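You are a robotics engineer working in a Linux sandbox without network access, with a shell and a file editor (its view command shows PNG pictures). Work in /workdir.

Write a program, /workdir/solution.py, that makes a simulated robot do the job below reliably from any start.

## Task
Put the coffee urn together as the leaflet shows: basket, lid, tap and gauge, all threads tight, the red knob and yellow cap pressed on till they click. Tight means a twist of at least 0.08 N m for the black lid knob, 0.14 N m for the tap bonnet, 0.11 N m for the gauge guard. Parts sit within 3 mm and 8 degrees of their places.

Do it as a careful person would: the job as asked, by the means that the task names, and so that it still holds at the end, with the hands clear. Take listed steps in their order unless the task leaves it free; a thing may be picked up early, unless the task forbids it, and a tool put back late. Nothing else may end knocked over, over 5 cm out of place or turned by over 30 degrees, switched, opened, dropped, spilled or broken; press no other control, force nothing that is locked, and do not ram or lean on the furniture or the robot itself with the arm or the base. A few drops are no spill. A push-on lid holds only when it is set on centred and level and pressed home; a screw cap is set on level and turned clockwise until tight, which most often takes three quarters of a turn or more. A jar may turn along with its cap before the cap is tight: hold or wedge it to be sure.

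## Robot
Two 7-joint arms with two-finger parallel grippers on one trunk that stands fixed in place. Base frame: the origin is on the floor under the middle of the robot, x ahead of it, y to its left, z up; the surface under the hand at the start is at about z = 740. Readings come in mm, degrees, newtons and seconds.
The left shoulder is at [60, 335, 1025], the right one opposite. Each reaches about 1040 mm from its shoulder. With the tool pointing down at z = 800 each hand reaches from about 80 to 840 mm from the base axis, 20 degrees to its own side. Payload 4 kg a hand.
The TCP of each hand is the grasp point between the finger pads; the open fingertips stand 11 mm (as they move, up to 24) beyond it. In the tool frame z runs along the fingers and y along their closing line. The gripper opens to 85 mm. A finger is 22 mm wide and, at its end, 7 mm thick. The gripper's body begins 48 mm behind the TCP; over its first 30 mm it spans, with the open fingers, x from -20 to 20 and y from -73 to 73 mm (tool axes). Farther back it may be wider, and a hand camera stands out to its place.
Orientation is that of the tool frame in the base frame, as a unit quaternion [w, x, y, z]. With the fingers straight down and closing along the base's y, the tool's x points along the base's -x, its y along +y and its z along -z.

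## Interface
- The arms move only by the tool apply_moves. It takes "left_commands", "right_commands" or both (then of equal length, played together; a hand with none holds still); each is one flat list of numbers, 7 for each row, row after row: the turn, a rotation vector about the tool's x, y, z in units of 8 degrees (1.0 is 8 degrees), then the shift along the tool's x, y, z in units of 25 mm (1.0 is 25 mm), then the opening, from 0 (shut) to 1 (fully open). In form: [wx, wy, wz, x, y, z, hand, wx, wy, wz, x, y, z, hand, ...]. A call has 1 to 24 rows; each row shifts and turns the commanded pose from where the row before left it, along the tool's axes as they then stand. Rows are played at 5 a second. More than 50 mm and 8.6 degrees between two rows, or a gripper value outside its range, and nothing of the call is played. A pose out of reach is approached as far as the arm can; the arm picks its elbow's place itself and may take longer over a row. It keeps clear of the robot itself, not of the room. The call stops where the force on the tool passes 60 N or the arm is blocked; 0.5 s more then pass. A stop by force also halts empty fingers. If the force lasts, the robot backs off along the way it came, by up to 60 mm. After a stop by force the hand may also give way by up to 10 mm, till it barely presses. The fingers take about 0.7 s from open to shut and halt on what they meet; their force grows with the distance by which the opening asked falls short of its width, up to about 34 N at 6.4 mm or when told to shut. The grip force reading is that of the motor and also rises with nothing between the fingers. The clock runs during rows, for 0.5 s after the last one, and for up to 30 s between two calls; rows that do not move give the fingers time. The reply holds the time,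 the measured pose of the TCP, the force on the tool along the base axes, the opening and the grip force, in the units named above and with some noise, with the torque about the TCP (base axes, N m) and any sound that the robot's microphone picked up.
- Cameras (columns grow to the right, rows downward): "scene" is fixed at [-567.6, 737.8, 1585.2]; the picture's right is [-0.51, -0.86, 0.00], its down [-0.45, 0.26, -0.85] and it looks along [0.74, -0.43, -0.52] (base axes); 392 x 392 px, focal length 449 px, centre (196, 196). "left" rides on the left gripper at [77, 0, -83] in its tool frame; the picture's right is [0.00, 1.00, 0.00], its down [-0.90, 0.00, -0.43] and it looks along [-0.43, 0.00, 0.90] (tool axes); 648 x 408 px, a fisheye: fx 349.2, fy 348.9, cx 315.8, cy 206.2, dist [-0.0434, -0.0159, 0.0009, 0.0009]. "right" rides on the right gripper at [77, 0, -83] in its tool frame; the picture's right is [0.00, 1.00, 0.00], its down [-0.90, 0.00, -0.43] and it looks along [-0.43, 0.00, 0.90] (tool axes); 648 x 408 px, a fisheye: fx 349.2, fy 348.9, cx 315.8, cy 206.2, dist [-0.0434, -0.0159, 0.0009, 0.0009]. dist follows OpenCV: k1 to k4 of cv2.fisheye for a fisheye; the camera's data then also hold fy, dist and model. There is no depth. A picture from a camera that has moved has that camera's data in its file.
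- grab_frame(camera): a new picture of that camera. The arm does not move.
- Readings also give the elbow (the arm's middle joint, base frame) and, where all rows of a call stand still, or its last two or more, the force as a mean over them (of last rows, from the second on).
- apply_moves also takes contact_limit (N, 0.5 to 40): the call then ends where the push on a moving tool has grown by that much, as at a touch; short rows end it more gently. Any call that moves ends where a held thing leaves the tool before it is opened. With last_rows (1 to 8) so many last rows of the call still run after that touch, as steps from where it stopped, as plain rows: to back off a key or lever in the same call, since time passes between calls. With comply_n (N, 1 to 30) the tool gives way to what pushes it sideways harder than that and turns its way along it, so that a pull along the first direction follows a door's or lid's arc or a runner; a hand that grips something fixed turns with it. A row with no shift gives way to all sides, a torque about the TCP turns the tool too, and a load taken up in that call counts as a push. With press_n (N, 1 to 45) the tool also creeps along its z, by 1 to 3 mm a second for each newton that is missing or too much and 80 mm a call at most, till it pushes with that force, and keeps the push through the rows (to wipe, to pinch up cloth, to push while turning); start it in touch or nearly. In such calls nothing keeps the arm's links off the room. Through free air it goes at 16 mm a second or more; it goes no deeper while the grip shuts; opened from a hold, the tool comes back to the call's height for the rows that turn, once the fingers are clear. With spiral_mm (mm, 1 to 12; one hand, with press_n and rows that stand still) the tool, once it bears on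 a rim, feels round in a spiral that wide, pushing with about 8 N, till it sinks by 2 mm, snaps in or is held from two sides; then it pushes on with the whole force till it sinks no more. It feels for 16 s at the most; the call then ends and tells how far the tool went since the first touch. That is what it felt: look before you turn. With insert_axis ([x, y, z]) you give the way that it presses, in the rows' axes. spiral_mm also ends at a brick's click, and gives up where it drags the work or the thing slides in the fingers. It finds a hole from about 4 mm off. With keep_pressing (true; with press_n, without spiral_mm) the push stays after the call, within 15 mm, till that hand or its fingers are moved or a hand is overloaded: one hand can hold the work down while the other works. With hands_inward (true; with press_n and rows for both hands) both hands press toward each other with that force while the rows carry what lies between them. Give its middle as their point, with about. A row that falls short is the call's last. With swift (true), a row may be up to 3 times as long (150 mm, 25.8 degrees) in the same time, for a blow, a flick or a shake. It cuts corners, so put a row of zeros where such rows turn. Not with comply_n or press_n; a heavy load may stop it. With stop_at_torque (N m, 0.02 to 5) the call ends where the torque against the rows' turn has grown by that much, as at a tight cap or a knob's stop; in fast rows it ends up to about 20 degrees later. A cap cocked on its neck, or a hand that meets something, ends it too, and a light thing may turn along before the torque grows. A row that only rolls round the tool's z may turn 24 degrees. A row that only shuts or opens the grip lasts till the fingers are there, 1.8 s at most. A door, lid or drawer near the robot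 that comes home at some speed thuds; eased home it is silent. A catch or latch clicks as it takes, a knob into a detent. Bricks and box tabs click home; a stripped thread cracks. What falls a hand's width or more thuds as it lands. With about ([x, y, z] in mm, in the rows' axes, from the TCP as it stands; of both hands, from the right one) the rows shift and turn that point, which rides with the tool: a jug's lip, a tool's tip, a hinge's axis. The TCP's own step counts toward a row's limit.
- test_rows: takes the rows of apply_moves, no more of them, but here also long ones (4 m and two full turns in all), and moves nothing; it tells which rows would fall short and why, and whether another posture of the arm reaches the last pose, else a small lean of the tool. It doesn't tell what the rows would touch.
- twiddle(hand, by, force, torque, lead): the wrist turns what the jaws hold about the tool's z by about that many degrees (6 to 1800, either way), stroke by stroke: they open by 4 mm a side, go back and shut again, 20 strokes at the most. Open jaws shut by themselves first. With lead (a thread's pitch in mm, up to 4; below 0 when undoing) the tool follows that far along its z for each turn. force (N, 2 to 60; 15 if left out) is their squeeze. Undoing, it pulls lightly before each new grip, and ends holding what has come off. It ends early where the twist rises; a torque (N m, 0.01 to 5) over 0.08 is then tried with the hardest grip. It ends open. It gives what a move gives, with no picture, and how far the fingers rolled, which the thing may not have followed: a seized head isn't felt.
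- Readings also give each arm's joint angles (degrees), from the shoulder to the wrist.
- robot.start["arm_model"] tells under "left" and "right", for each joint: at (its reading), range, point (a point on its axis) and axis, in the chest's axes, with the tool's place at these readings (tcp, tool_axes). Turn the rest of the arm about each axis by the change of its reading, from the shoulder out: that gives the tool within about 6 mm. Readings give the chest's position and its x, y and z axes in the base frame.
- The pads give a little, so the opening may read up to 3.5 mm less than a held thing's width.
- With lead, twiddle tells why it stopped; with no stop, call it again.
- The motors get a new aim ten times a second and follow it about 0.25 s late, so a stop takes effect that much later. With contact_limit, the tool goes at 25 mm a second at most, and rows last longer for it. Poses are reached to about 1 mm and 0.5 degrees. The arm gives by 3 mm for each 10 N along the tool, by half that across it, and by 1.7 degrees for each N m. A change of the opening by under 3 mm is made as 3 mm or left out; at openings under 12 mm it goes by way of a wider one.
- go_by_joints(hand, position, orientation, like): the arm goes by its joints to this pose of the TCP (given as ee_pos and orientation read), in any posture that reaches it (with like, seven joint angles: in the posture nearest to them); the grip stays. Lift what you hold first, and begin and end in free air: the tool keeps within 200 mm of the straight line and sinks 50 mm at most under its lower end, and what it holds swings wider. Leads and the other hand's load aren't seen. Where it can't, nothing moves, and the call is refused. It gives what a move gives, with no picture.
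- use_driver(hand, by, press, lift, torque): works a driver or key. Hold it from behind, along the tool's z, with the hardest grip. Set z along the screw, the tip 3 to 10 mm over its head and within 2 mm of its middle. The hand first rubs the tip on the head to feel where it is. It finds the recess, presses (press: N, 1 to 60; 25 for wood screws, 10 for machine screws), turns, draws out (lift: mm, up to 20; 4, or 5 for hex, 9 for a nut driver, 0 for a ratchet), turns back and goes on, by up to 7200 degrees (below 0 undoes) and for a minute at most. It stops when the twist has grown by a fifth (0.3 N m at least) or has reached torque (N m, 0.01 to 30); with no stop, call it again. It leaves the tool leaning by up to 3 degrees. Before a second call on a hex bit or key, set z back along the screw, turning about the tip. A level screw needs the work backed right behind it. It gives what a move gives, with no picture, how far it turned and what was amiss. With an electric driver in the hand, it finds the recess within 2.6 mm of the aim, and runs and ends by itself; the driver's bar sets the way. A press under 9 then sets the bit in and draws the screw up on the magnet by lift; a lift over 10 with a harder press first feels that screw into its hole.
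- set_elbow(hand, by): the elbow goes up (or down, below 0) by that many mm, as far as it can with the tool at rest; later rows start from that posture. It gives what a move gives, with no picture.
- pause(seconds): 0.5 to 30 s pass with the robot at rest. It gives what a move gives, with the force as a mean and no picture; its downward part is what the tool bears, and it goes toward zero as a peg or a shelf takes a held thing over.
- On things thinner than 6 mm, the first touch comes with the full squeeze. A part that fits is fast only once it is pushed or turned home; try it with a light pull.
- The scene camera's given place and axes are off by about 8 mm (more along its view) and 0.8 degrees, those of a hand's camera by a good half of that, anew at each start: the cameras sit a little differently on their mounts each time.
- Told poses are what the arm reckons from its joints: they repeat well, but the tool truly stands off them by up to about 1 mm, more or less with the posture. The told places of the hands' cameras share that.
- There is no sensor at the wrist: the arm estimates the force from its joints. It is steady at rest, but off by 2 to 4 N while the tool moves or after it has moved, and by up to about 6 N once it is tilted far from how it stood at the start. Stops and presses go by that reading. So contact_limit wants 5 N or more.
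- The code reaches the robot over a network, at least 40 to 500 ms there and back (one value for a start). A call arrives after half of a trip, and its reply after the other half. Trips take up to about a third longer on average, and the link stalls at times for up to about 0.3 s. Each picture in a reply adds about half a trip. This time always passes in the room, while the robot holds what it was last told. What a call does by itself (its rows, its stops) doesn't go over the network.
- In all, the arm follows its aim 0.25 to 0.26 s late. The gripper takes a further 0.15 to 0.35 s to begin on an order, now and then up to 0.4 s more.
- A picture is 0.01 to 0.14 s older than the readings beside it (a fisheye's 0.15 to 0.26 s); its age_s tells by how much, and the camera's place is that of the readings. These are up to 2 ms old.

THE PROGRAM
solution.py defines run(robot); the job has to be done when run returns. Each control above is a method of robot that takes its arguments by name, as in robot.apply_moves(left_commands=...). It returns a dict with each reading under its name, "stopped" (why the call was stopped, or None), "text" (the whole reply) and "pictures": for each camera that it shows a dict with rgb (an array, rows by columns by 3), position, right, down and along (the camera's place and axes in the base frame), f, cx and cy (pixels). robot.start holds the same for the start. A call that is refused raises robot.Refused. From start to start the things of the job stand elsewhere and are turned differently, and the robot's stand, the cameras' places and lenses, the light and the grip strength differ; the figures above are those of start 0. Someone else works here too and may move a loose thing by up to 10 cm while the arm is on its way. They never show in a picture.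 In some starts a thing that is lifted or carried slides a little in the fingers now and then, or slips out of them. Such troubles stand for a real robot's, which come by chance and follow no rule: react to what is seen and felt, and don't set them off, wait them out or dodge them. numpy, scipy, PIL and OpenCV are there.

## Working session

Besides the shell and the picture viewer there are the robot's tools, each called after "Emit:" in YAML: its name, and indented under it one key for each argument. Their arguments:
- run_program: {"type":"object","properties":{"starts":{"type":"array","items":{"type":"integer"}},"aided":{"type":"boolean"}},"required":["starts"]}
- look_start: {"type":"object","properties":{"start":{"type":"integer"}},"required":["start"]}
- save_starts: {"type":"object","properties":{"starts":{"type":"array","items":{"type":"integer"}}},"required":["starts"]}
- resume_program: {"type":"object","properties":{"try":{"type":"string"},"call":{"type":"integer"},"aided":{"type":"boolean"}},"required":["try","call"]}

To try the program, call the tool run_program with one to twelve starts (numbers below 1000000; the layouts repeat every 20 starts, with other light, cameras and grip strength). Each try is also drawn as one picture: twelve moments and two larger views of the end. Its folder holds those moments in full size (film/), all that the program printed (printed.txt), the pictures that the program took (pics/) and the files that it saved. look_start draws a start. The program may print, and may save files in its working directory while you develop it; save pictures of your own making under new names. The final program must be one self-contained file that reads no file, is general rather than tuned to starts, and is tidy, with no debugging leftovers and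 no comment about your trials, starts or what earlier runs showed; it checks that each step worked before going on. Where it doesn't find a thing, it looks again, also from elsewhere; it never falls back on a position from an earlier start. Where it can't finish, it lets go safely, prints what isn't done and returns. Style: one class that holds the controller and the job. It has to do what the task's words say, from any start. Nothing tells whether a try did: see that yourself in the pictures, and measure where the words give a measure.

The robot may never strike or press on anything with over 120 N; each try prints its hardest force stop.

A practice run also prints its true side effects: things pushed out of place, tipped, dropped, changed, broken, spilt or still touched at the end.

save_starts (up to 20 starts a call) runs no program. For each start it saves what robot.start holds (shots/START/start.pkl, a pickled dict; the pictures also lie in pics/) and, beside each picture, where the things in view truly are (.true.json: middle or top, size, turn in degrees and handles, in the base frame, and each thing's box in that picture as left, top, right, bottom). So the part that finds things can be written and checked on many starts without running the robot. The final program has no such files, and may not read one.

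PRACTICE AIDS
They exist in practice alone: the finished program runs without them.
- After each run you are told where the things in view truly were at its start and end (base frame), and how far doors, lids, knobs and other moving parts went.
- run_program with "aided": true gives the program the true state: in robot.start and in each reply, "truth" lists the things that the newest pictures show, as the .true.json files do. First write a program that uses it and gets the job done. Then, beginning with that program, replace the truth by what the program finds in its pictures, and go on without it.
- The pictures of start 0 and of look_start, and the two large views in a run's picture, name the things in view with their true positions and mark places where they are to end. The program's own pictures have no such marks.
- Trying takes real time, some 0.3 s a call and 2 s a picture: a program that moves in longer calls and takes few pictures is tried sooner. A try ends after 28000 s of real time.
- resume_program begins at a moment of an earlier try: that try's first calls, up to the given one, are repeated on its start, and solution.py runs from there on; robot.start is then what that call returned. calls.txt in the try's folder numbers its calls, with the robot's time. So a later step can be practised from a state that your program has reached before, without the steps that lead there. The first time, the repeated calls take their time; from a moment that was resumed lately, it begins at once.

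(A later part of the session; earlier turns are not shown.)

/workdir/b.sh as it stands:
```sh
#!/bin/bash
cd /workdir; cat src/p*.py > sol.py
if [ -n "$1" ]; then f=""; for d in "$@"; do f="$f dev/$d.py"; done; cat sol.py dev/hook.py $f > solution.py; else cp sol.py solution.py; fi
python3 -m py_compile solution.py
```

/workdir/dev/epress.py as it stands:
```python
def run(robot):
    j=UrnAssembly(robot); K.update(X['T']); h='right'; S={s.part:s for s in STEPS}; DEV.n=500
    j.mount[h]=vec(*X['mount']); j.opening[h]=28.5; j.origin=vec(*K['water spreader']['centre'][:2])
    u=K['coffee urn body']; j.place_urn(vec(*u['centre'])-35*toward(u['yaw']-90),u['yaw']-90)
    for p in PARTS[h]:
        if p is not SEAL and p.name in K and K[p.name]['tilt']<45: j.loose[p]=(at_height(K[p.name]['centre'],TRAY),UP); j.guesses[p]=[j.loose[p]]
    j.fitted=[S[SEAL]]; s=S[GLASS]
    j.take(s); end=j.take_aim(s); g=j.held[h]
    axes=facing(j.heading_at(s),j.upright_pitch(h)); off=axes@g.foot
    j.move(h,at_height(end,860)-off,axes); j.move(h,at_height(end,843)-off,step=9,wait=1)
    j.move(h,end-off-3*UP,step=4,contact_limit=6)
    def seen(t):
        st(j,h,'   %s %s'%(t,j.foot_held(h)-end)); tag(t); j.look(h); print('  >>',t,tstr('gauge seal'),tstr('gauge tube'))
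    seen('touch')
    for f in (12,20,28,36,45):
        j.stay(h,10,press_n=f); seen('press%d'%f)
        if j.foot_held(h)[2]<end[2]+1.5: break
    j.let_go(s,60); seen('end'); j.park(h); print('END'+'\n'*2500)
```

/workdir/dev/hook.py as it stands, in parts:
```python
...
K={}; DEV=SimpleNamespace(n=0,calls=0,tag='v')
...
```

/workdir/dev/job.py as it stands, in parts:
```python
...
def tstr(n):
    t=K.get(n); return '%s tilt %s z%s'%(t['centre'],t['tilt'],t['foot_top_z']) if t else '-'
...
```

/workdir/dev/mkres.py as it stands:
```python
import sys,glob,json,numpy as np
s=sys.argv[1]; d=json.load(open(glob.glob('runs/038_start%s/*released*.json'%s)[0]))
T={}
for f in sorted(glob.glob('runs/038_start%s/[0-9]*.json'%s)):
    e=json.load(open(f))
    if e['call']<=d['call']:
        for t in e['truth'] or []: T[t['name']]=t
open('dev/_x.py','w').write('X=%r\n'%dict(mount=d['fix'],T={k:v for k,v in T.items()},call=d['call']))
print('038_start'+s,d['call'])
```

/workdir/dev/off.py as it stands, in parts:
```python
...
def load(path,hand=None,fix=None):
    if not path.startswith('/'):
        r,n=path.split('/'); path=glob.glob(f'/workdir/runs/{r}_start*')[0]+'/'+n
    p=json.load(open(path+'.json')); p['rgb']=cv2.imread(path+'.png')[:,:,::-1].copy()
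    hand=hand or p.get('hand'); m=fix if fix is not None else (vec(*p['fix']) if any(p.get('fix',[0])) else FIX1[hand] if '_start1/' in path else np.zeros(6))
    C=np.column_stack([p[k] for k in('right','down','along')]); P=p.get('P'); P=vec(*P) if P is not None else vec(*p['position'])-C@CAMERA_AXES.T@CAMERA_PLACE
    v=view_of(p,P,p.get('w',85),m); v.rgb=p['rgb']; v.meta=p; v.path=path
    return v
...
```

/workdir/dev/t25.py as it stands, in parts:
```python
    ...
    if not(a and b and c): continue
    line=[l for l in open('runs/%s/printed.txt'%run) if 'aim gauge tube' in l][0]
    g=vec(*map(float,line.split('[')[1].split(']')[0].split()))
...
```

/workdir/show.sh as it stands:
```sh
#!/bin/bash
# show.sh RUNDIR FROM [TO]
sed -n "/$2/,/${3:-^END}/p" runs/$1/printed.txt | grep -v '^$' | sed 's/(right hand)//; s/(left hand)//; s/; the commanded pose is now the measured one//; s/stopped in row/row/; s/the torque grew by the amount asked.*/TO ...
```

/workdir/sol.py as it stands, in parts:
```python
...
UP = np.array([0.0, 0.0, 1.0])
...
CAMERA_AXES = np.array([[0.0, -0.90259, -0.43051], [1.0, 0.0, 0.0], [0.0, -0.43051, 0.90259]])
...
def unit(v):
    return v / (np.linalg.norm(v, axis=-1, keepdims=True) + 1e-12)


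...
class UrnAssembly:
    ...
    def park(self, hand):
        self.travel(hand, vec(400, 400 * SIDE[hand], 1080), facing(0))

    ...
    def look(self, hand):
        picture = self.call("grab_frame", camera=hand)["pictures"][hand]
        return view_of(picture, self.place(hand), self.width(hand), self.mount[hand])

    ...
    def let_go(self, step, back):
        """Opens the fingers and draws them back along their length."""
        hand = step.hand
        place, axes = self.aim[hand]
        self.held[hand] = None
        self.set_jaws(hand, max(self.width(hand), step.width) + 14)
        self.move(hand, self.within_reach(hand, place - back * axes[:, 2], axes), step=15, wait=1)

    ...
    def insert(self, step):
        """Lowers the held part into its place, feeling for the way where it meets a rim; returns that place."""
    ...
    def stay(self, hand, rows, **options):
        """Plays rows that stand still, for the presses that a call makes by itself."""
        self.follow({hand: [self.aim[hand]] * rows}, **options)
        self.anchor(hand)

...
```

Emit:
resume_program:
  try: "038_start124"
  call: 105
  aided: true

```text
start 124: the program crashed; ended at 252 s after 26 calls; force stops 0; side effects: none; picture: runs/040_start124/film.png
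truly, at the start (base frame, mm): coffee urn body middle [484.0, 58.0, 847.0], turned -167.0 degrees; pump tube middle [558.0, 285.0, 827.0], turned -95.0 degrees; wide basket spring middle [475.0, -141.0, 756.0], turned -90.0 degrees; coffee basket middle [381.0, 325.0, 769.0], turned -95.0 degrees; mesh filter middle [389.0, 469.0, 756.0], turned -95.0 degrees; water spreader middle [565.0, -176.0, 753.0], turned -90.0 degrees; urn lid middle [549.0, 429.0, 766.0], turned -95.0 degrees; seat cup middle [365.0, -141.0, 754.0], turned -90.0 degrees; tap stem middle [365.0, -206.0, 776.0], turned -90.0 degrees; narrow tap spring middle [316.0, -422.0, 750.0], turned -139.0 degrees; gauge seal middle [398.0, -436.0, 744.0], turned -107.0 degrees; gauge tube middle [590.0, -281.0, 807.0], turned -90.0 degrees; black lid knob middle [533.0, -330.0, 759.0], turned 70.0 degrees; tap bonnet middle [440.0, -201.0, 756.0], turned -90.0 degrees; red tap knob middle [435.0, -266.0, 760.0], turned -90.0 degrees; gauge guard middle [529.0, -424.0, 753.0], turned 159.0 degrees
truly, at the end (base frame, mm): coffee urn body middle [526.0, 6.0, 847.0], turned 59.0 degrees; pump tube middle [558.0, 285.0, 827.0], turned -95.0 degrees; wide basket spring middle [475.0, -141.0, 756.0], turned -90.0 degrees; coffee basket middle [381.0, 325.0, 769.0], turned -95.0 degrees; mesh filter middle [389.0, 469.0, 756.0], turned -95.0 degrees; water spreader middle [565.0, -176.0, 753.0], turned -90.0 degrees; urn lid middle [549.0, 429.0, 766.0], turned -95.0 degrees; seat cup middle [365.0, -141.0, 754.0], turned -90.0 degrees; tap stem middle [365.0, -206.0, 776.0], turned -90.0 degrees; narrow tap spring middle [316.0, -422.0, 750.0], turned -139.0 degrees; gauge tube middle [523.0, -90.0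, 883.0], turned -167.0 degrees; black lid knob middle [533.0, -330.0, 759.0], turned 70.0 degrees; tap bonnet middle [440.0, -201.0, 756.0], turned -90.0 degrees; red tap knob middle [435.0, -266.0, 760.0], turned -90.0 degrees; gauge guard middle [529.0, -424.0, 753.0], turned 159.0 degrees; gauge cap middle [427.0, -356.0, 754.0], turned -105.0 degrees
2 0.0  
   shut t=226.5 r [ 590.3 -281.1  864.7] hd 0.0 lean [ 0. -0.] F [ 0.8 -0.6  0.7] Tz -0.01 w 13.6 33.8  
   lifted t=228.1 r [ 590.1 -280.8  888.8] hd 0.0 lean [ 0.   -0.11] F [ 0.3  0.1 -2.5] Tz 0.17 w 13.6 34.5  
   held [ -0.22   0.   119.6 ] 13.6
   grip gauge tube 0.69 0.69 [0. 0. 0.] 0.0
   aim gauge tube gauge socket 0.75 [521.22 -90.17 799.  ] [ 1.1  -0.73  0.  ]
   true guide - inhand [520.0, -88.0, 946.0] tilt 0 z[884.0, 1008.0]
   touch [-0.24 -0.   15.1 ] t=237.0 r [520.8 -89.9 955.7] hd -77.8 lean [-0.23 -0.11] F [1.9 1.2 0.9] Tz 0.16 w 13.6 33.5 stopped in row 4 (right hand): the force on the tool changed by as much as was asked; the commanded pose now l 
  >> touch [521.0, -89.0, 830.0] tilt 20 z[822.0, 838.0] [521.0, -89.0, 898.0] tilt 0 z[836.0, 960.0]
   press12 [ 1.38 -0.12 11.2 ] t=240.1 r [521.9 -89.9 951.8] hd -77.8 lean [-0.29 -0.36] F [ 0.1 -0.5 11.4] Tz 0.2 w 13.6 33.5  
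   TRUE INHAND gauge tube [0.04 0.26 0.17] tilt 2 t 240.1
  >> press12 [522.0, -89.0, 828.0] tilt 2 z[823.0, 832.0] [522.0, -90.0, 894.0] tilt 2 z[832.0, 956.0]
   press20 [1.61 2.56 6.9 ] t=243.1 r [522.2 -87.9 947.5] hd -77.7 lean [ 0.03 -0.32] F [-2.   0.8 19.8] Tz 0.21 w 13.6 33.9  
   TRUE INHAND gauge tube [ 1.21  0.78 -0.13] tilt 2 t 243.1
  >> press20 [522.0, -89.0, 824.0] tilt 2 z[819.0, 829.0] [522.0, -89.0, 890.0] tilt 2 z[828.0, 953.0]
   press28 [  1.87   2.09 -10.8 ] t=246.2 r [522.5 -88.7 929.8] hd -77.8 lean [ 0.2  -0.31] F [-1.1 -0.1 23.6] Tz 0.17 w 13.6 34.4  
   TRUE INHAND gauge tube [ 0.79 -0.08 -9.04] tilt 2 t 246.2
  >> press28 [522.0, -89.0, 816.0] tilt 2 z[811.0, 820.0] [523.0, -89.0, 881.0] tilt 2 z[819.0, 944.0]
Traceback (most recent call last):
  File "solution.py", line 1866, in run
    j.let_go(s,60); seen('end'); j.park(h); print('END'+'\n'*2500)
                    ~~~~^^^^^^^
  File "solution.py", line 1861, in seen
    st(j,h,'   %s %s'%(t,j.foot_held(h)-end)); tag(t); j.look(h); print('  >>',t,tstr('gauge seal'),tstr('gauge tube'))
                         ~~~~~~~~~~~^^^
  File "solution.py", line 1486, in foot_held
    return self.place(hand) + self.axes(hand) @ self.held[hand].foot
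                                                ^^^^^^^^^^^^^^^^^^^^
AttributeError: 'NoneType' object has no attribute 'foot'
```

```bash
cd /workdir; W=200 ./show.sh 040_start124 '.' | head -40
```

```text
 confirm [0.46]
 found 0.55 [ 589.57 -281.37 807. ] [0. 0. 1.] true [590.0, -281.0, 807.0] z[745.0, 869.0]
 grips [0, 0, 0, 0, 2, 4] [0. 0. 0.]
 hover gauge tube [ 590.08 -281.34 745. ] 0.42 [0.51 0.03 0. ] 0.0 0.0
 down [0.22 0.14 0.51] t=223.8 r [ 590.3 -281.2 864.6] hd 0.0 F [ 0.8 -0.5 0.6] Tz 0.0 w 31.2 0.0 
 shut t=226.5 r [ 590.3 -281.1 864.7] hd 0.0 F [ 0.8 -0.6 0.7] Tz -0.01 w 13.6 33.8 
 lifted t=228.1 r [ 590.1 -280.8 888.8] hd 0.0 F [ 0.3 0.1 -2.5] Tz 0.17 w 13.6 34.5 
 held [ -0.22 0. 119.6 ] 13.6
 grip gauge tube 0.69 0.69 [0. 0. 0.] 0.0
 aim gauge tube gauge socket 0.75 [521.22 -90.17 799. ] [ 1.1 -0.73 0. ]
 true guide - inhand [520.0, -88.0, 946.0] z[884.0, 1008.0]
 touch [-0.24 -0. 15.1 ] t=237.0 r [520.8 -89.9 955.7] hd -77.8 F [1.9 1.2 0.9] Tz 0.16 w 13.6 33.5 row 4 : TOUCH
 >> touch [521.0, -89.0, 830.0] tilt 20 z[822.0, 838.0] [521.0, -89.0, 898.0] z[836.0, 960.0]
 press12 [ 1.38 -0.12 11.2 ] t=240.1 r [521.9 -89.9 951.8] hd -77.8 F [ 0.1 -0.5 11.4] Tz 0.2 w 13.6 33.5 
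 TRUE INHAND gauge tube [0.04 0.26 0.17] tilt 2 t 240.1
 >> press12 [522.0, -89.0, 828.0] tilt 2 z[823.0, 832.0] [522.0, -90.0, 894.0] tilt 2 z[832.0, 956.0]
 press20 [1.61 2.56 6.9 ] t=243.1 r [522.2 -87.9 947.5] hd -77.7 F [-2. 0.8 19.8] Tz 0.21 w 13.6 33.9 
 TRUE INHAND gauge tube [ 1.21 0.78 -0.13] tilt 2 t 243.1
 >> press20 [522.0, -89.0, 824.0] tilt 2 z[819.0, 829.0] [522.0, -89.0, 890.0] tilt 2 z[828.0, 953.0]
 press28 [ 1.87 2.09 -10.8 ] t=246.2 r [522.5 -88.7 929.8] hd -77.8 F [-1.1 -0.1 23.6] Tz 0.17 w 13.6 34.4 
 TRUE INHAND gauge tube [ 0.79 -0.08 -9.04] tilt 2 t 246.2
 >> press28 [522.0, -89.0, 816.0] tilt 2 z[811.0, 820.0] [523.0, -89.0, 881.0] tilt 2 z[819.0, 944.0]
Traceback (most recent call last):
 File "solution.py", line 1866, in run
 j.let_go(s,60); seen('end'); j.park(h); print('END'+'\n'*2500)
 ~~~~^^^^^^^
 File "solution.py", line 1861, in seen
 st(j,h,' %s %s'%(t,j.foot_held(h)-end)); tag(t); j.look(h); print(' >>',t,tstr('gauge seal'),tstr('gauge tube'))
 ~~~~~~~~~~~^^^
 File "solution.py", line 1486, in foot_held
 return self.place(hand) + self.axes(hand) @ self.held[hand].foot
 ^^^^^^^^^^^^^^^^^^^^
AttributeError: 'NoneType' object has no attribute 'foot'
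```

```bash
cd /workdir; cat > tmp/bias.py <<'E'
import sys,glob,json,re,numpy as np
sys.path.insert(0,'.'); sys.path.insert(0,'dev')
from sol import *
np.set_printoptions(precision=2,suppress=True)
def arr(s): return np.array([float(x) for x in s.replace(',',' ').split()])
R=[]
for d in sorted(glob.glob('runs/03[0-8]_*')):
    t=open(d+'/printed.txt').read()
    fs=sorted(glob.glob(d+'/*aim_gauge_seal.json'))
    m=list(re.finditer(r'aim gauge seal gauge socket (\S+) \[([^\]]*)\]',t))
    if not m: continue
    m=m[0]; pre=t[:m.start()]
    if d.startswith('runs/038'):
        f=glob.glob(d+'/*released.json')
        if not f: continue
        n=int(f[0].split('/')[-1][:3]); fs=glob.glob(d+'/%03d_*.json'%(n-1)); held=None
        print(d,re.findall(r'>> shift dir.*',t), re.findall(r'>> released.*',t)); continue
    if not fs: continue
    held=arr(re.findall(r'held \[([^\]]*)\]',pre)[-1])
    e=json.load(open(fs[0])); u,_,vt=np.linalg.svd(np.column_stack([e[k] for k in('right','down','along')])); A=u@vt@CAMERA_AXES.T
    tr={x['name']:x for x in e['truth']}
    if 'gauge seal' not in tr: continue
    bel=np.array(e['P'])+A@held+UP*4.5; dh=np.array(tr['gauge seal']['centre'])-bel
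    fin=re.findall(r' SEATED gauge (?:guard|cap|tube|seal) \[([^\]]*)\] tilt [01] ',t[m.end():])
    if not fin: continue
    sock=arr(fin[0]); sock2=np.mean([arr(x) for x in fin],0); ds=sock2-arr(m.group(2))
    low=arr(re.findall(r'lower gauge seal \[([^\]]*)\]',t[m.end():])[0])
    o=unit(A[:,0]*[1,1,0]); s=np.cross(UP,o); err=dh-ds
    R.append([err@o,err@s,dh[2],low@o,low@s,low[2]])
    print(d,m.group(1),'err out,side',np.array(R[-1][:3]),'low',np.array(R[-1][3:]),'held',held)
R=np.array(R); print(R.mean(0),R.std(0),len(R))
E
cat src/p*.py > sol.py; python3 tmp/bias.py
```

```text
runs/030_start60 0.62 err out,side [-1.84 -0.4   0.6 ] low [ 0.12 -0.22  0.7 ] held [ 2.62 -0.   28.38]
runs/030_start61 0.59 err out,side [-1.    0.41 -0.89] low [ 0.73 -0.04  0.5 ] held [ 1.38  0.   28.79]
runs/030_start69 0.46 err out,side [ 0.9  -0.25 -0.11] low [ 0.56  0.03 -0.69] held [ 1.82  0.   28.93]
runs/030_start70 0.58 err out,side [-0.98  1.11 -0.91] low [-0.47 -0.04  1.21] held [ 0.62  0.   27.79]
runs/030_start76 0.62 err out,side [-0.54  0.26 -0.8 ] low [-0.07  0.19 -1.1 ] held [ 1.16 -0.   29.23]
runs/032_start82 0.46 err out,side [-0.46 -0.29 -0.5 ] low [0.28 0.43 0.6 ] held [ 0.75 -0.   28.89]
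runs/032_start84 0.56 err out,side [ 0.15 -0.04 -0.09] low [0.29 0.84 0.98] held [ 0.47 -0.   27.92]
runs/032_start85 0.55 err out,side [-0.69 -0.28 -0.81] low [ 0.48 -0.27  1.21] held [ 1.35 -0.   27.68]
runs/032_start87 0.5 err out,side [ 1.03  0.25 -0.09] low [ 0.11  0.75 -0.8 ] held [ 0.89 -0.   29.41]
runs/032_start89 0.54 err out,side [-0.61  0.15 -0.81] low [ 0.37 -0.17  1.1 ] held [ 2.04 -0.   28.19]
runs/032_start91 0.52 err out,side [-0.06  1.75  0.09] low [0.23 0.51 2.31] held [ 1.4   0.   28.39]
runs/032_start92 0.48 err out,side [ 0.57 -0.46 -0.49] low [0.22 0.89 0.4 ] held [ 1.72  0.   28.34]
runs/032_start93 0.58 err out,side [-0.45  0.06 -0.4 ] low [ 0.42  0.87 -0.12] held [ 0.72  0.   28.91]
runs/032_start97 0.52 err out,side [-69.32  53.03  -0.77] low [0.11 0.01 0.37] held [ 0.73 -0.   28.3 ]
runs/032_start98 0.51 err out,side [-62.73 -74.09   0.11] low [-0.56  0.53  1.78] held [-0.63 -0.   29.22]
runs/037_start100 0.52 err out,side [-0.78  0.77  0.22] low [-0.38  0.02 -0.21] held [ 1.81 -0.   29.23]
runs/037_start103 0.48 err out,side [-0.9   0.4  -1.01] low [0.43 0.61 0.71] held [ 1.85  0.   29.23]
runs/037_start106 0.49 err out,side [-173.68  -47.18   -0.31] low [0.43 1.02 2.32] held [ 0.81  0.   30.32]
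runs/037_start109 0.59 err out,side [ 0.1  -0.24 -0.7 ] low [-0.19 -0.74  0.6 ] held [ 1.13  0.   28.93]
runs/037_start112 0.54 err out,side [ 0.2   0.64 -0.02] low [ 0.07 -0.08  0.52] held [ 2.06  0.   29.3 ]
runs/037_start115 0.6 err out,side [-119.68  -37.31   -1.09] low [-0.07 -0.11  2.7 ] held [ 1.46 -0.   29.31]
runs/037_start118 0.62 err out,side [-1.66  0.37 -0.22] low [0.29 0.66 1.42] held [ 1.84  0.   28.41]
runs/037_start119 0.53 err out,side [-76.03   2.45   0.1 ] low [0.08 0.21 2.29] held [ 1.81 -0.   29.94]
runs/038_start120 ['>> shift dir 180 1.2 [-0.62  0.1   0.59]'] ['>> released [521.0, -9.0, 816.0] tilt 180 z[812.0, 821.0]']
runs/038_start122 ['>> shift dir 0 1.4 [ 0.73 -1.14 -0.41]'] ['>> released [525.0, -73.0, 816.0] tilt 0 z[812.0, 821.0]']
runs/038_start124 ['>> shift dir 0 1.3 [ 0.53 -0.9   2.  ]'] ['>> released [521.0, -89.0, 830.0] tilt 24 z[822.0, 838.0]']
runs/038_start126 ['>> shift dir 0 1.4 [ 0.32 -0.89 -0.6 ]'] ['>> released [519.0, -139.0, 816.0] tilt 0 z[812.0, 821.0]']
runs/038_start127 ['>> shift dir 270 1.4 [-0.51  0.09  0.1 ]'] ['>> released [516.0, -64.0, 816.0] tilt 0 z[812.0, 821.0]']
runs/038_start129 ['>> shift dir 270 1.5 [-0.48 -0.35  0.91]'] ['>> released [522.0, -149.0, 816.0] tilt 0 z[812.0, 821.0]']
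runs/038_start132 ['>> shift dir 180 1.6 [-0.22  1.25  2.59]'] ['>> released [522.0, -115.0, 830.0] tilt 31 z[822.0, 838.0]']
runs/038_start133 ['>> shift dir 180 1.6 [ 0.01  0.98 -0.18]'] ['>> released [524.0, -118.0, 816.0] tilt 0 z[812.0, 821.0]']
runs/038_start134 ['>> shift dir 270 1.6 [-1.66 -1.14  3.5 ]'] ['>> released [520.0, -149.0, 830.0] tilt 20 z[822.0, 837.0]']
runs/038_start136 ['>> shift dir 90 1.5 [1.83 0.17 2.2 ]'] ['>> released [522.0, -113.0, 829.0] tilt 24 z[820.0, 837.0]']
runs/038_start137 ['>> shift dir 0 1.1 [-0.14 -0.57  0.4 ]'] ['>> released [526.0, -146.0, 816.0] tilt 0 z[812.0, 821.0]']
runs/038_start138 ['>> shift dir 0 1.6 [ 1.07 -1.69  1.11]'] ['>> released [520.0, -123.0, 816.0] tilt 180 z[812.0, 821.0]']
[-22.11  -4.3   -0.39   0.15   0.26   0.82] [45.58 22.37  0.45  0.32  0.45  1.  ] 23
```

```bash
cd /workdir; python3 - <<'E'
s=open('dev/epress.py').read()
s=s.replace("for f in (12,20,28,36,45):\n        j.stay(h,10,press_n=f)","for f in (14,14,14,14,17,17,17,20,20):\n        j.stay(h,24,press_n=f)")
s=s.replace("j.let_go(s,60); seen('end');","j.let_go(s,60); j.look(h); print('  >> end',tstr('gauge seal'),tstr('gauge tube'),tstr('coffee urn body'));")
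s=s.replace("tstr('gauge seal'),tstr('gauge tube'))\n","tstr('gauge seal'),tstr('gauge tube'),K['coffee urn body']['tilt'])\n")
s=s.replace("j.park(h); print('END'+'\\n'*2500)","print('END'+'\\n'*2500)")
open('dev/epress.py','w').write(s)
E
./b.sh _res job _x epress
```

```text
(no output)
```

Emit:
resume_program:
  try: "038_start124"
  call: 105
  aided: true

```text
start 124: the program ran to its end; ended at 273 s after 31 calls; force stops 0; side effects: none; picture: runs/041_start124/film.png
truly, at the start (base frame, mm): coffee urn body middle [484.0, 58.0, 847.0], turned -167.0 degrees; pump tube middle [558.0, 285.0, 827.0], turned -95.0 degrees; wide basket spring middle [475.0, -141.0, 756.0], turned -90.0 degrees; coffee basket middle [381.0, 325.0, 769.0], turned -95.0 degrees; mesh filter middle [389.0, 469.0, 756.0], turned -95.0 degrees; water spreader middle [565.0, -176.0, 753.0], turned -90.0 degrees; urn lid middle [549.0, 429.0, 766.0], turned -95.0 degrees; seat cup middle [365.0, -141.0, 754.0], turned -90.0 degrees; tap stem middle [365.0, -206.0, 776.0], turned -90.0 degrees; narrow tap spring middle [316.0, -422.0, 750.0], turned -139.0 degrees; gauge seal middle [398.0, -436.0, 744.0], turned -107.0 degrees; gauge tube middle [590.0, -281.0, 807.0], turned -90.0 degrees; black lid knob middle [533.0, -330.0, 759.0], turned 70.0 degrees; tap bonnet middle [440.0, -201.0, 756.0], turned -90.0 degrees; red tap knob middle [435.0, -266.0, 760.0], turned -90.0 degrees; gauge guard middle [529.0, -424.0, 753.0], turned 159.0 degrees
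truly, at the end (base frame, mm): coffee urn body middle [526.0, 6.0, 847.0], turned 59.0 degrees; pump tube middle [558.0, 285.0, 827.0], turned -95.0 degrees; wide basket spring middle [475.0, -141.0, 756.0], turned -90.0 degrees; coffee basket middle [381.0, 325.0, 769.0], turned -95.0 degrees; mesh filter middle [389.0, 469.0, 756.0], turned -95.0 degrees; water spreader middle [565.0, -176.0, 753.0], turned -90.0 degrees; urn lid middle [549.0, 429.0, 766.0], turned -95.0 degrees; seat cup middle [365.0, -141.0, 754.0], turned -90.0 degrees; tap stem middle [365.0, -206.0, 776.0], turned -90.0 degrees; narrow tap spring middle [316.0, -422.0, 750.0], turned -139.0 degrees; gauge tube middle [522.0, -91.0, 883.0], turned -168.0 degrees; black lid knob middle [533.0, -330.0, 759.0], turned 70.0 degrees; tap bonnet middle [440.0, -201.0, 756.0], turned -90.0 degrees; red tap knob middle [435.0, -266.0, 760.0], turned -90.0 degrees; gauge guard middle [529.0, -424.0, 753.0], turned 159.0 degrees; gauge cap middle [427.0, -356.0, 754.0], turned -105.0 degrees
```

```bash
cd /workdir; W=150 ./show.sh 041_start124 'true guide' | head -40; python3 dev/mkres.py 134;  ./b.sh _res job _x epress
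```

```text
 true guide - inhand [520.0, -88.0, 947.0] z[885.0, 1009.0]
 touch [-0.24 -0.13 15.8 ] t=237.2 r [521.4 -90.4 956.5] hd -77.9 F [0.7 0.6 0.7] Tz 0.14 w 13.6 33.6 row 4 : TOUCH
 >> touch [521.0, -89.0, 830.0] tilt 24 z[822.0, 838.0] [521.0, -89.0, 899.0] z[837.0, 961.0] 0
 press14 [1.09 0.81 7.6 ] t=243.0 r [522.4 -89.5 948.3] hd -77.9 F [-1.7 0.3 14. ] Tz 0.17 w 13.6 33.6 
 TRUE MOVED gauge seal [521. -89. 830.] -> [522.0, -89.0, 824.0] tilt 2 z[819.0, 829.0] t 243.0
 TRUE INHAND gauge tube [-0.28 0.41 -0.39] tilt 2 t 243.0
 >> press14 [522.0, -89.0, 824.0] tilt 2 z[819.0, 829.0] [522.0, -89.0, 891.0] tilt 2 z[828.0, 953.0] 0
 press14 [1.16 1.25 7.5 ] t=248.9 r [522.5 -89.4 948.2] hd -77.9 F [-1.4 0.6 13.5] Tz 0.17 w 13.6 34.5 
 TRUE INHAND gauge tube [-0.13 0.51 -0.52] tilt 2 t 248.9
 >> press14 [522.0, -89.0, 824.0] tilt 2 z[819.0, 829.0] [522.0, -89.0, 891.0] tilt 2 z[828.0, 953.0] 0
 press14 [1.26 1.45 7.4 ] t=254.8 r [522.6 -89.2 948.1] hd -77.9 F [-1.5 0.6 13.8] Tz 0.15 w 13.6 33.9 
 TRUE INHAND gauge tube [0.01 0.64 0.39] tilt 2 t 254.8
 >> press14 [522.0, -89.0, 824.0] tilt 2 z[819.0, 829.0] [522.0, -89.0, 890.0] tilt 2 z[828.0, 953.0] 0
 press14 [1.29 1.21 7.2 ] t=260.8 r [522.6 -89.1 947.9] hd -77.9 F [-1.6 0.4 13.9] Tz 0.19 w 13.6 33.9 
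 TRUE INHAND gauge tube [0.18 0.66 0.23] tilt 2 t 260.8
 >> press14 [522.0, -89.0, 824.0] tilt 2 z[819.0, 829.0] [522.0, -89.0, 890.0] tilt 2 z[828.0, 953.0] 0
 press17 [ 1.31 2.13 -1.2 ] t=266.6 r [522.5 -88.7 939.5] hd -77.9 F [-1. 0.3 14. ] Tz 0.22 w 13.6 33.7 
 TRUE INHAND gauge tube [ 0.92 -0.23 -0.35] tilt 2 t 266.6
 >> press17 [522.0, -89.0, 816.0] tilt 2 z[811.0, 821.0] [523.0, -89.0, 882.0] tilt 2 z[820.0, 944.0] 0
 >> end [522.0, -89.0, 816.0] tilt 2 z[811.0, 821.0] [522.0, -91.0, 883.0] z[821.0, 945.0] [526.0, 6.0, 847.0] tilt 0 z[740.0, 955.0]
END
038_start134 165
```

Emit:
resume_program:
  try: "038_start134"
  call: 165
  aided: true

```text
start 134: the program ran to its end; ended at 372 s after 37 calls; force stops 0; side effects: none; picture: runs/042_start134/film.png
truly, at the start (base frame, mm): coffee urn body middle [497.0, 1.0, 847.0], turned 170.0 degrees; pump tube middle [561.0, 212.0, 827.0], turned -100.0 degrees; wide basket spring middle [475.0, -191.0, 756.0], turned -90.0 degrees; coffee basket middle [389.0, 269.0, 769.0], turned -100.0 degrees; mesh filter middle [409.0, 412.0, 756.0], turned -100.0 degrees; water spreader middle [565.0, -226.0, 753.0], turned -90.0 degrees; urn lid middle [565.0, 357.0, 766.0], turned -100.0 degrees; seat cup middle [365.0, -191.0, 754.0], turned -90.0 degrees; tap stem middle [365.0, -256.0, 776.0], turned -90.0 degrees; narrow tap spring middle [456.0, -492.0, 750.0], turned 150.0 degrees; gauge seal middle [301.0, -404.0, 744.0], turned -3.0 degrees; gauge tube middle [590.0, -331.0, 807.0], turned -90.0 degrees; black lid knob middle [617.0, -463.0, 754.0], turned -65.0 degrees; tap bonnet middle [440.0, -251.0, 756.0], turned -90.0 degrees; red tap knob middle [435.0, -316.0, 760.0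], turned -90.0 degrees; gauge guard middle [546.0, -470.0, 805.0], turned -2.0 degrees
truly, at the end (base frame, mm): coffee urn body middle [524.0, -53.0, 847.0], turned 60.0 degrees; pump tube middle [561.0, 212.0, 827.0], turned -100.0 degrees; wide basket spring middle [475.0, -191.0, 756.0], turned -90.0 degrees; coffee basket middle [389.0, 269.0, 769.0], turned -100.0 degrees; mesh filter middle [409.0, 412.0, 756.0], turned -100.0 degrees; water spreader middle [565.0, -226.0, 753.0], turned -90.0 degrees; urn lid middle [565.0, 357.0, 766.0], turned -100.0 degrees; seat cup middle [365.0, -191.0, 754.0], turned -90.0 degrees; tap stem middle [365.0, -256.0, 776.0], turned -90.0 degrees; narrow tap spring middle [456.0, -492.0, 750.0], turned 150.0 degrees; gauge seal middle [520.0, -149.0, 826.0], turned -138.0 degrees; gauge tube middle [520.0, -147.0, 892.0], turned -167.0 degrees; black lid knob middle [617.0, -463.0, 754.0], turned -65.0 degrees; tap bonnet middle [440.0, -251.0, 756.0], turned -90.0 degrees; red tap knob middle [435.0, -316.0, 760.0], turned -90.0 degrees; gauge guard middle [546.0, -470.0, 805.0], turned -2.0 degrees
```

```bash
cd /workdir; W=150 ./show.sh 042_start134 'true guide' | grep -v TRUE| head -40; python3 dev/mkres.py 132;  ./b.sh _res job _x epress
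```

```text
 true guide - inhand [519.0, -148.0, 946.0] z[884.0, 1009.0]
 touch [ 0.03 1.06 14.2 ] t=323.4 r [ 519.2 -146.4 954.1] hd -76.7 F [2. 0.1 3.3] Tz 0.24 w 13.7 18.4 row 5 : TOUCH
 >> touch [520.0, -149.0, 830.0] tilt 19 z[822.0, 837.0] [519.0, -148.0, 897.0] tilt 1 z[835.0, 959.0] 0
 press14 [ 0.13 1.07 11.6 ] t=329.0 r [ 519.2 -146.9 951.5] hd -77.2 F [ 1. 0.2 13.4] Tz 0.13 w 13.7 18.7 
 >> press14 [520.0, -149.0, 828.0] tilt 12 z[822.0, 834.0] [519.0, -148.0, 895.0] tilt 1 z[833.0, 957.0] 0
 press14 [-0.07 1.17 10.4 ] t=334.5 r [ 519. -146.8 950.3] hd -77.2 F [ 1.4 0.4 13.9] Tz 0.14 w 13.7 19.1 
 >> press14 [520.0, -149.0, 827.0] tilt 6 z[822.0, 833.0] [519.0, -148.0, 894.0] tilt 1 z[832.0, 956.0] 0
 press14 [-0.07 1.27 9.7 ] t=340.1 r [ 519. -146.7 949.6] hd -77.2 F [ 1.3 0.2 13.9] Tz 0.15 w 13.7 19.2 
 >> press14 [520.0, -149.0, 827.0] tilt 1 z[822.0, 831.0] [519.0, -148.0, 893.0] tilt 1 z[831.0, 955.0] 0
 press14 [0.07 1.14 9.6 ] t=345.6 r [ 519.1 -146.5 949.5] hd -77.2 F [ 0.8 -0.2 13.5] Tz 0.11 w 13.7 19.3 
 >> press14 [520.0, -149.0, 827.0] tilt 1 z[822.0, 831.0] [519.0, -148.0, 893.0] tilt 1 z[831.0, 955.0] 0
 press17 [0.27 1.14 5.9 ] t=351.2 r [ 519.3 -146.5 945.8] hd -77.2 F [ 0.4 -0.1 16.7] Tz 0.03 w 13.7 19.5 
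 >> press17 [520.0, -149.0, 826.0] tilt 1 z[822.0, 831.0] [519.0, -148.0, 893.0] tilt 1 z[831.0, 955.0] 0
 press17 [-0.17 1.37 4.5 ] t=356.7 r [ 518.9 -146.6 944.4] hd -77.2 F [ 1. 0. 17.] Tz 0.02 w 13.7 19.4 
 >> press17 [520.0, -149.0, 826.0] tilt 1 z[822.0, 831.0] [519.0, -148.0, 893.0] tilt 1 z[831.0, 955.0] 0
 press17 [0.21 1.42 2.7 ] t=362.3 r [ 519.1 -146.4 942.6] hd -77.2 F [ 0.5 -0.7 16.3] Tz 0.07 w 13.7 19.6 
 >> press17 [520.0, -149.0, 826.0] tilt 1 z[821.0, 831.0] [519.0, -148.0, 893.0] tilt 1 z[830.0, 955.0] 0
 press20 [-0.33 1.44 -9.9 ] t=367.8 r [ 518.7 -146.2 930. ] hd -77.2 F [-1.8 -2. 18.4] Tz 0.13 w 13.7 19.5 
 >> press20 [520.0, -149.0, 826.0] tilt 1 z[821.0, 831.0] [519.0, -148.0, 892.0] tilt 1 z[830.0, 955.0] 0
 >> end [520.0, -149.0, 826.0] tilt 1 z[821.0, 831.0] [520.0, -147.0, 892.0] tilt 1 z[830.0, 955.0] [524.0, -53.0, 847.0] z[740.0, 955.0]
END
038_start132 111
```

Emit:
resume_program:
  try: "038_start132"
  call: 111
  aided: true

```text
start 132: the program ran to its end; ended at 305 s after 32 calls; force stops 0; side effects: none; picture: runs/043_start132/film.png
truly, at the start (base frame, mm): coffee urn body middle [433.0, 5.0, 847.0], turned -99.0 degrees; pump tube middle [594.0, 244.0, 827.0], turned -92.0 degrees; wide basket spring middle [475.0, -191.0, 756.0], turned -90.0 degrees; coffee basket middle [415.0, 276.0, 769.0], turned -92.0 degrees; mesh filter middle [416.0, 420.0, 756.0], turned -92.0 degrees; water spreader middle [565.0, -226.0, 753.0], turned -90.0 degrees; urn lid middle [586.0, 376.0, 766.0], turned 86.0 degrees; seat cup middle [365.0, -191.0, 754.0], turned -90.0 degrees; tap stem middle [365.0, -256.0, 776.0], turned -90.0 degrees; narrow tap spring middle [321.0, -333.0, 755.0], turned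 -149.0 degrees; gauge seal middle [450.0, -472.0, 744.0], turned -21.0 degrees; gauge tube middle [590.0, -331.0, 807.0], turned -90.0 degrees; black lid knob middle [515.0, -346.0, 759.0], turned -10.0 degrees; tap bonnet middle [440.0, -251.0, 756.0], turned -90.0 degrees; red tap knob middle [435.0, -316.0, 760.0], turned -90.0 degrees; gauge guard middle [537.0, -386.0, 758.0], turned 30.0 degrees
truly, at the end (base frame, mm): coffee urn body middle [527.0, -19.0, 847.0], turned 59.0 degrees; pump tube middle [594.0, 244.0, 827.0], turned -92.0 degrees; wide basket spring middle [475.0, -191.0, 756.0], turned -90.0 degrees; coffee basket middle [415.0, 276.0, 769.0], turned -92.0 degrees; mesh filter middle [416.0, 420.0, 756.0], turned -92.0 degrees; water spreader middle [565.0, -226.0, 753.0], turned -90.0 degrees; urn lid middle [586.0, 376.0, 766.0], turned 86.0 degrees; seat cup middle [365.0, -191.0, 754.0], turned -90.0 degrees; tap stem middle [365.0, -256.0, 776.0], turned -90.0 degrees; narrow tap spring middle [321.0, -333.0, 755.0], turned -149.0 degrees; gauge seal middle [522.0, -115.0, 816.0], turned -161.0 degrees; gauge tube middle [522.0, -114.0, 883.0], turned -169.0 degrees; black lid knob middle [515.0, -346.0, 759.0], turned -10.0 degrees; tap bonnet middle [440.0, -251.0, 756.0], turned -90.0 degrees; red tap knob middle [435.0, -316.0, 760.0], turned -90.0 degrees; gauge guard middle [535.0, -382.0, 757.0], turned 112.0 degrees
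```

```bash
cd /workdir; W=150 ./show.sh 043_start132 'true guide' | grep -v TRUE| head -40
```

```text
 true guide - inhand [521.0, -114.0, 946.0] z[884.0, 1008.0]
 touch [ 0.28 0.61 14.3 ] t=267.3 r [ 522.7 -114.9 954.6] hd -78.1 F [-0.2 -0.2 0.6] Tz 0.03 w 13.6 22.4 row 5 : TOUCH
 >> touch [522.0, -115.0, 830.0] tilt 30 z[821.0, 838.0] [522.0, -114.0, 897.0] z[835.0, 959.0] 0
 press14 [1.4 1.44 8.11] t=273.5 r [ 523.7 -114.6 948.4] hd -78.0 F [ 0. -0.3 13.5] Tz -0.12 w 13.6 22.4 
 >> press14 [522.0, -115.0, 825.0] tilt 1 z[820.0, 829.0] [523.0, -113.0, 891.0] tilt 1 z[829.0, 953.0] 0
 press14 [1.6 1.34 7.81] t=279.7 r [ 523.9 -114.7 948.1] hd -78.0 F [ 0. -0.5 13.4] Tz -0.11 w 13.6 23.1 
 >> press14 [522.0, -115.0, 824.0] tilt 1 z[820.0, 829.0] [523.0, -113.0, 891.0] tilt 1 z[829.0, 953.0] 0
 press14 [1.63 1.1 7.1 ] t=285.9 r [ 523.9 -114.6 947.4] hd -78.1 F [-0.2 -1.5 14.1] Tz -0.13 w 13.6 22.1 
 >> press14 [522.0, -115.0, 824.0] tilt 1 z[819.0, 829.0] [523.0, -113.0, 891.0] tilt 1 z[828.0, 953.0] 0
 press14 [1.63 1.1 6.8 ] t=292.2 r [ 523.9 -114.6 947.1] hd -78.1 F [-0.1 -1.4 13.7] Tz -0.13 w 13.6 22.8 
 >> press14 [522.0, -115.0, 824.0] tilt 1 z[819.0, 828.0] [523.0, -114.0, 890.0] tilt 1 z[828.0, 952.0] 0
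 press17 [ 2.07 1.53 -3.1 ] t=298.4 r [ 524. -114.2 937.2] hd -78.0 F [-0.9 -0.1 16.5] Tz 0.14 w 13.6 22.2 
 >> press17 [522.0, -115.0, 816.0] tilt 1 z[811.0, 820.0] [523.0, -113.0, 882.0] tilt 1 z[820.0, 944.0] 0
 >> end [522.0, -115.0, 816.0] z[812.0, 821.0] [522.0, -114.0, 883.0] tilt 0 z[821.0, 945.0] [527.0, -19.0, 847.0] tilt 0 z[740.0, 955.0]
END
```

```bash
cd /workdir; cat > tmp/yaw.py <<'E'
import sys,glob,json,re,numpy as np
def arr(s): return np.array([float(x) for x in s.replace(',',' ').split()])
rows=[]
for d in sorted(glob.glob('runs/0[23][0-9]_*')):
    try: t=open(d+'/printed.txt').read()
    except: continue
    if d.startswith('runs/038'):
        f=glob.glob(d+'/*released.json')
        if not f: continue
        n=int(f[0].split('/')[-1][:3]); fs=glob.glob(d+'/%03d_*.json'%(n-1)); after=f
        low=arr(re.findall(r'>> shift dir \S+ \S+ \[([^\]]*)\]',t)[0]); w='-'
    else:
        fs=sorted(glob.glob(d+'/*aim_gauge_seal.json')); after=sorted(glob.glob(d+'/*seat_gauge_seal.json'))
        m=re.findall(r'lower gauge seal \[([^\]]*)\].* w (\S+) (\S+)',t)
        if not fs or not m or not after: continue
        low=arr(m[0][0]); w='%s/%s n%d'%(m[0][1],m[0][2],len(m))
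    tr={x['name']:x for x in json.load(open(fs[0]))['truth']}; ta={x['name']:x for x in json.load(open(after[0]))['truth']}
    if 'gauge seal' not in tr or 'coffee urn body' not in tr: continue
    s=tr['gauge seal']; rel=s['yaw']-tr['coffee urn body']['yaw']; a=ta.get('gauge seal')
    rows.append((rel%22.5,'%s rel %4d m22.5 %4.1f m30 %2d m45 %2d m36 %2d tilt %3d stop %5.2f %s  -> %s'%(d[5:],rel,rel%22.5,rel%30,rel%45,rel%36,s['tilt'],low[2],w,a and (a['centre'][2],a['tilt'],a['yaw']-s['yaw']))))
for r in sorted(rows): print(r[1])
print(s)
E
python3 tmp/yaw.py
```

```text
037_start119 rel  -90 m22.5  0.0 m30  0 m45  0 m36 18 tilt   0 stop  2.29 12.0/11.6 n6  -> (828.0, 21, 3.0)
037_start106 rel -112 m22.5  0.5 m30  8 m45 23 m36 32 tilt   0 stop  2.32 11.2/13.6 n3  -> (830.0, 29, 1.0)
038_start126 rel  -89 m22.5  1.0 m30  1 m45  1 m36 19 tilt   1 stop -0.60 -  -> (816.0, 0, 2.0)
038_start127 rel -201 m22.5  1.5 m30  9 m45 24 m36 15 tilt   0 stop  0.10 -  -> (816.0, 0, -7.0)
032_start91 rel   47 m22.5  2.0 m30 17 m45  2 m36 11 tilt   0 stop  2.31 12.6/11.4 n6  -> (816.0, 0, 3.0)
032_start85 rel  -65 m22.5  2.5 m30 25 m45 25 m36  7 tilt   0 stop  1.21 11.2/18.0 n1  -> (816.0, 0, -8.0)
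037_start115 rel  -65 m22.5  2.5 m30 25 m45 25 m36  7 tilt   1 stop  2.70 12.0/9.5 n2  -> (830.0, 23, -5.0)
030_start76 rel   49 m22.5  4.0 m30 19 m45  4 m36 13 tilt   1 stop -1.10 12.4/13.2 n1  -> (816.0, 0, 4.0)
027_start49 rel -198 m22.5  4.5 m30 12 m45 27 m36 18 tilt   0 stop  0.11 10.8/17.5 n1  -> (816.0, 0, -6.0)
030_start69 rel -198 m22.5  4.5 m30 12 m45 27 m36 18 tilt   0 stop -0.69 11.6/16.9 n1  -> (816.0, 0, -12.0)
038_start120 rel -152 m22.5  5.5 m30 28 m45 28 m36 28 tilt 180 stop  0.59 -  -> None
038_start138 rel -152 m22.5  5.5 m30 28 m45 28 m36 28 tilt 180 stop  1.11 -  -> (816.0, 180, -6.0)
032_start82 rel   52 m22.5  7.0 m30 22 m45  7 m36 16 tilt   0 stop  0.60 12.9/12.1 n1  -> (816.0, 0, 7.0)
037_start100 rel  -60 m22.5  7.5 m30  0 m45 30 m36 12 tilt   1 stop -0.21 12.4/10.7 n1  -> (816.0, 0, -9.0)
038_start137 rel -150 m22.5  7.5 m30  0 m45 30 m36 30 tilt   0 stop  0.40 -  -> (816.0, 0, -14.0)
032_start87 rel   98 m22.5  8.0 m30  8 m45  8 m36 26 tilt   0 stop -0.80 12.5/11.5 n1  -> (816.0, 0, 6.0)
038_start122 rel  -82 m22.5  8.0 m30  8 m45  8 m36 26 tilt   0 stop -0.41 -  -> (816.0, 0, 10.0)
032_start97 rel   56 m22.5 11.0 m30 26 m45 11 m36 20 tilt   0 stop  0.37 11.5/11.7 n1  -> (816.0, 0, 8.0)
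038_start136 rel  -79 m22.5 11.0 m30 11 m45 11 m36 29 tilt   1 stop  2.20 -  -> (829.0, 24, -9.0)
032_start93 rel -191 m22.5 11.5 m30 19 m45 34 m36 25 tilt   1 stop -0.12 12.3/15.2 n1  -> (816.0, 0, -8.0)
030_start60 rel  -99 m22.5 13.5 m30 21 m45 36 m36  9 tilt   2 stop  0.70 12.4/10.9 n1  -> (816.0, 0, -5.0)
032_start98 rel -234 m22.5 13.5 m30  6 m45 36 m36 18 tilt   0 stop  1.78 12.9/9.7 n1  -> (833.0, 6, 1.0)
037_start118 rel -234 m22.5 13.5 m30  6 m45 36 m36 18 tilt   1 stop  1.42 12.4/11.1 n1  -> (830.0, 29, 2.0)
037_start103 rel  -76 m22.5 14.0 m30 14 m45 14 m36 32 tilt   0 stop  0.71 12.0/12.7 n1  -> (816.0, 0, 14.0)
027_start40 rel  -98 m22.5 14.5 m30 22 m45 37 m36 10 tilt   0 stop -0.11 12.7/11.9 n1  -> (816.0, 0, -7.0)
027_start43 rel  -75 m22.5 15.0 m30 15 m45 15 m36 33 tilt   0 stop  1.29 11.9/10.4 n1  -> (816.0, 0, 5.0)
038_start133 rel   83 m22.5 15.5 m30 23 m45 38 m36 11 tilt   1 stop -0.18 -  -> (816.0, 0, -7.0)
030_start70 rel  108 m22.5 18.0 m30 18 m45 18 m36  0 tilt   2 stop  1.21 11.7/14.6 n1  -> (816.0, 0, 11.0)
038_start129 rel   87 m22.5 19.5 m30 27 m45 42 m36 15 tilt   1 stop  0.91 -  -> (816.0, 0, -1.0)
032_start84 rel  110 m22.5 20.0 m30 20 m45 20 m36  2 tilt   0 stop  0.98 11.6/12.7 n1  -> (816.0, 0, -3.0)
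037_start108 rel -160 m22.5 20.0 m30 20 m45 20 m36 20 tilt   2 stop  3.02 11.5/11.4 n2  -> (830.0, 22, -2.0)
030_start61 rel   66 m22.5 21.0 m30  6 m45 21 m36 30 tilt   0 stop  0.50 11.5/11.2 n1  -> (816.0, 0, -3.0)
032_start89 rel -204 m22.5 21.0 m30  6 m45 21 m36 12 tilt   1 stop  1.10 11.2/15.8 n1  -> (816.0, 0, -4.0)
038_start124 rel  111 m22.5 21.0 m30 21 m45 21 m36  3 tilt   1 stop  2.00 -  -> (830.0, 24, 3.0)
038_start134 rel -204 m22.5 21.0 m30  6 m45 21 m36 12 tilt   1 stop  3.50 -  -> (830.0, 20, 8.0)
032_start92 rel -203 m22.5 22.0 m30  7 m45 22 m36 13 tilt   0 stop  0.40 12.0/10.2 n1  -> (816.0, 0, -4.0)
037_start109 rel -203 m22.5 22.0 m30  7 m45 22 m36 13 tilt   1 stop  0.60 10.9/17.6 n1  -> (816.0, 0, -5.0)
037_start112 rel -203 m22.5 22.0 m30  7 m45 22 m36 13 tilt   0 stop  0.52 12.1/11.6 n1  -> (816.0, 0, -2.0)
038_start132 rel -203 m22.5 22.0 m30  7 m45 22 m36 13 tilt   1 stop  2.59 -  -> (830.0, 31, -12.0)
{'name': 'gauge seal', 'centre': [521.0, -121.0, 889.0], 'size': [15.0, 15.0, 9.0], 'yaw': -92.0, 'tilt': 180, 'foot_top_z': [884.0, 893.0]}
```

```bash
cd /workdir; grep 'Step(SEAL' tmp/src_037/p1_parts.py tmp/src_035/p1_parts.py; for s in 124 132 134 136; do c=$(python3 -c "
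import json,glob;print(json.load(open(glob.glob('runs/038_start$s/*released*.json')[0]))['call'])"); echo "## $s $c"; sed -n "$((c-8)),$((c))p" runs/038_start$s/calls.txt | cut -c1-110; done; grep -h '   down' runs/037_*/printed.txt | awk '{gsub(/[][]/," "); print $4}' | sort -n | awk '{a[NR]=$1} END{for(i=1;i<=10;i++) printf "%s ",a[int(NR*(i-.5)/10)]; print NR}'; grep -n 'def freedom_of' -A8 src/p2_vision.py; grep -n 'def locate' -A22 src/p2_vision.py
```

```text
tmp/src_037/p1_parts.py:    Step(SEAL, "right", 14.5, 5.2, SOCKET, SOCKET, 826, 812, 0.15, 1.7, squeeze=5.5, pitch=10),
tmp/src_035/p1_parts.py:    Step(SEAL, "right", 14.5, 5.2, SOCKET, SOCKET, 826, 812, 0.15, 1.7, squeeze=5.5, pitch=10),
## 124 105
97 202.2 s apply_moves
98 202.5 s grab_frame
99 203.6 s apply_moves
100 204.9 s apply_moves
101 206.7 s apply_moves
102 208.2 s apply_moves
103 209.2 s apply_moves
104 210.9 s apply_moves
105 211.2 s grab_frame
## 132 111
103 229.5 s apply_moves
104 229.9 s grab_frame
105 231.2 s apply_moves
106 232.6 s apply_moves
107 234.3 s apply_moves
108 235.9 s apply_moves
109 237.0 s apply_moves
110 238.9 s apply_moves
111 239.2 s grab_frame
## 134 165
157 293.7 s apply_moves
158 293.7 s grab_frame
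159 294.7 s apply_moves
160 295.9 s apply_moves
161 297.5 s apply_moves
162 298.9 s apply_moves
163 299.7 s apply_moves
164 301.2 s apply_moves
165 301.3 s grab_frame
## 136 107
99 193.1 s apply_moves
100 193.2 s grab_frame
101 194.2 s apply_moves
102 195.5 s apply_moves
103 197.2 s apply_moves
104 198.6 s apply_moves
105 199.5 s apply_moves
106 201.1 s apply_moves
107 201.2 s grab_frame
-0.75 -0.31 -0.11 0. 0.14 0.26 0.42 0.61 0.95 7.09 239
350:def freedom_of(axis):
351-    """The ways in which a thing may be shifted on its floor."""
352-    if abs(axis[2]) > 0.9:
353-        return SLIDES
354-    return [[*(2 * unit(at_height(axis, 0))), 0, 0, 0], [*unit(np.cross(UP, axis)), 0, 0, 0], [0, 0, 0, 0, 0, 1.5]]
355-
356-
357-def search(views, shape, wanted, toppled, count=3):
358-    """Poses of a loose part as (support, foot, axis), the best first."""
430:def locate(view, shape, guess, distance):
431-    """The likeliest foot of an upright shape on the level of a guess and near it, as (support, foot)."""
432-    starts = scan(view, shape, guess[2] + shape.height / 2, [UP], near(guess, distance), 3)
433-    feet = [refine([view], shape, foot, UP, SLIDES, (2.5, 0.7))[0] for foot, _ in [(guess, UP), *starts]]
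434-    scored = [(agreement(view, shape, foot, UP)[0], foot) for foot in feet]
435-    return max(scored, key=lambda entry: entry[0] - 0.1 * apart(entry[1], guess) / distance)
436-
437-
438-def handle_side(view, urn):
439-    """The direction, up to a half turn, in which the urn's black handles stand out."""
440-    shade = np.log(view.image.mean(2) + 10)
441-
442-    def contrast(side):
443-        gains = []
444-        for turn in (0, 180):
445-            middle, along = at_height(urn + HANDLE_REACH * toward(side + turn), HANDLE_HEIGHT), toward(side + turn + 90)
446-            bar = middle + np.outer(np.arange(-27, 28, 3), along)
447-            on, beside = project(view, bar), project(view, bar + 9 * toward(side + turn))
448-            seen = at_pixels(view.free, on) & at_pixels(view.free, beside)
449-            gains.append(np.clip(sample(shade, beside) - sample(shade, on), -0.6, 0.6) * seen)
450-        return np.mean(gains)
451-
452-    return max(np.arange(0.0, 180.0, 1.0), key=contrast)
```

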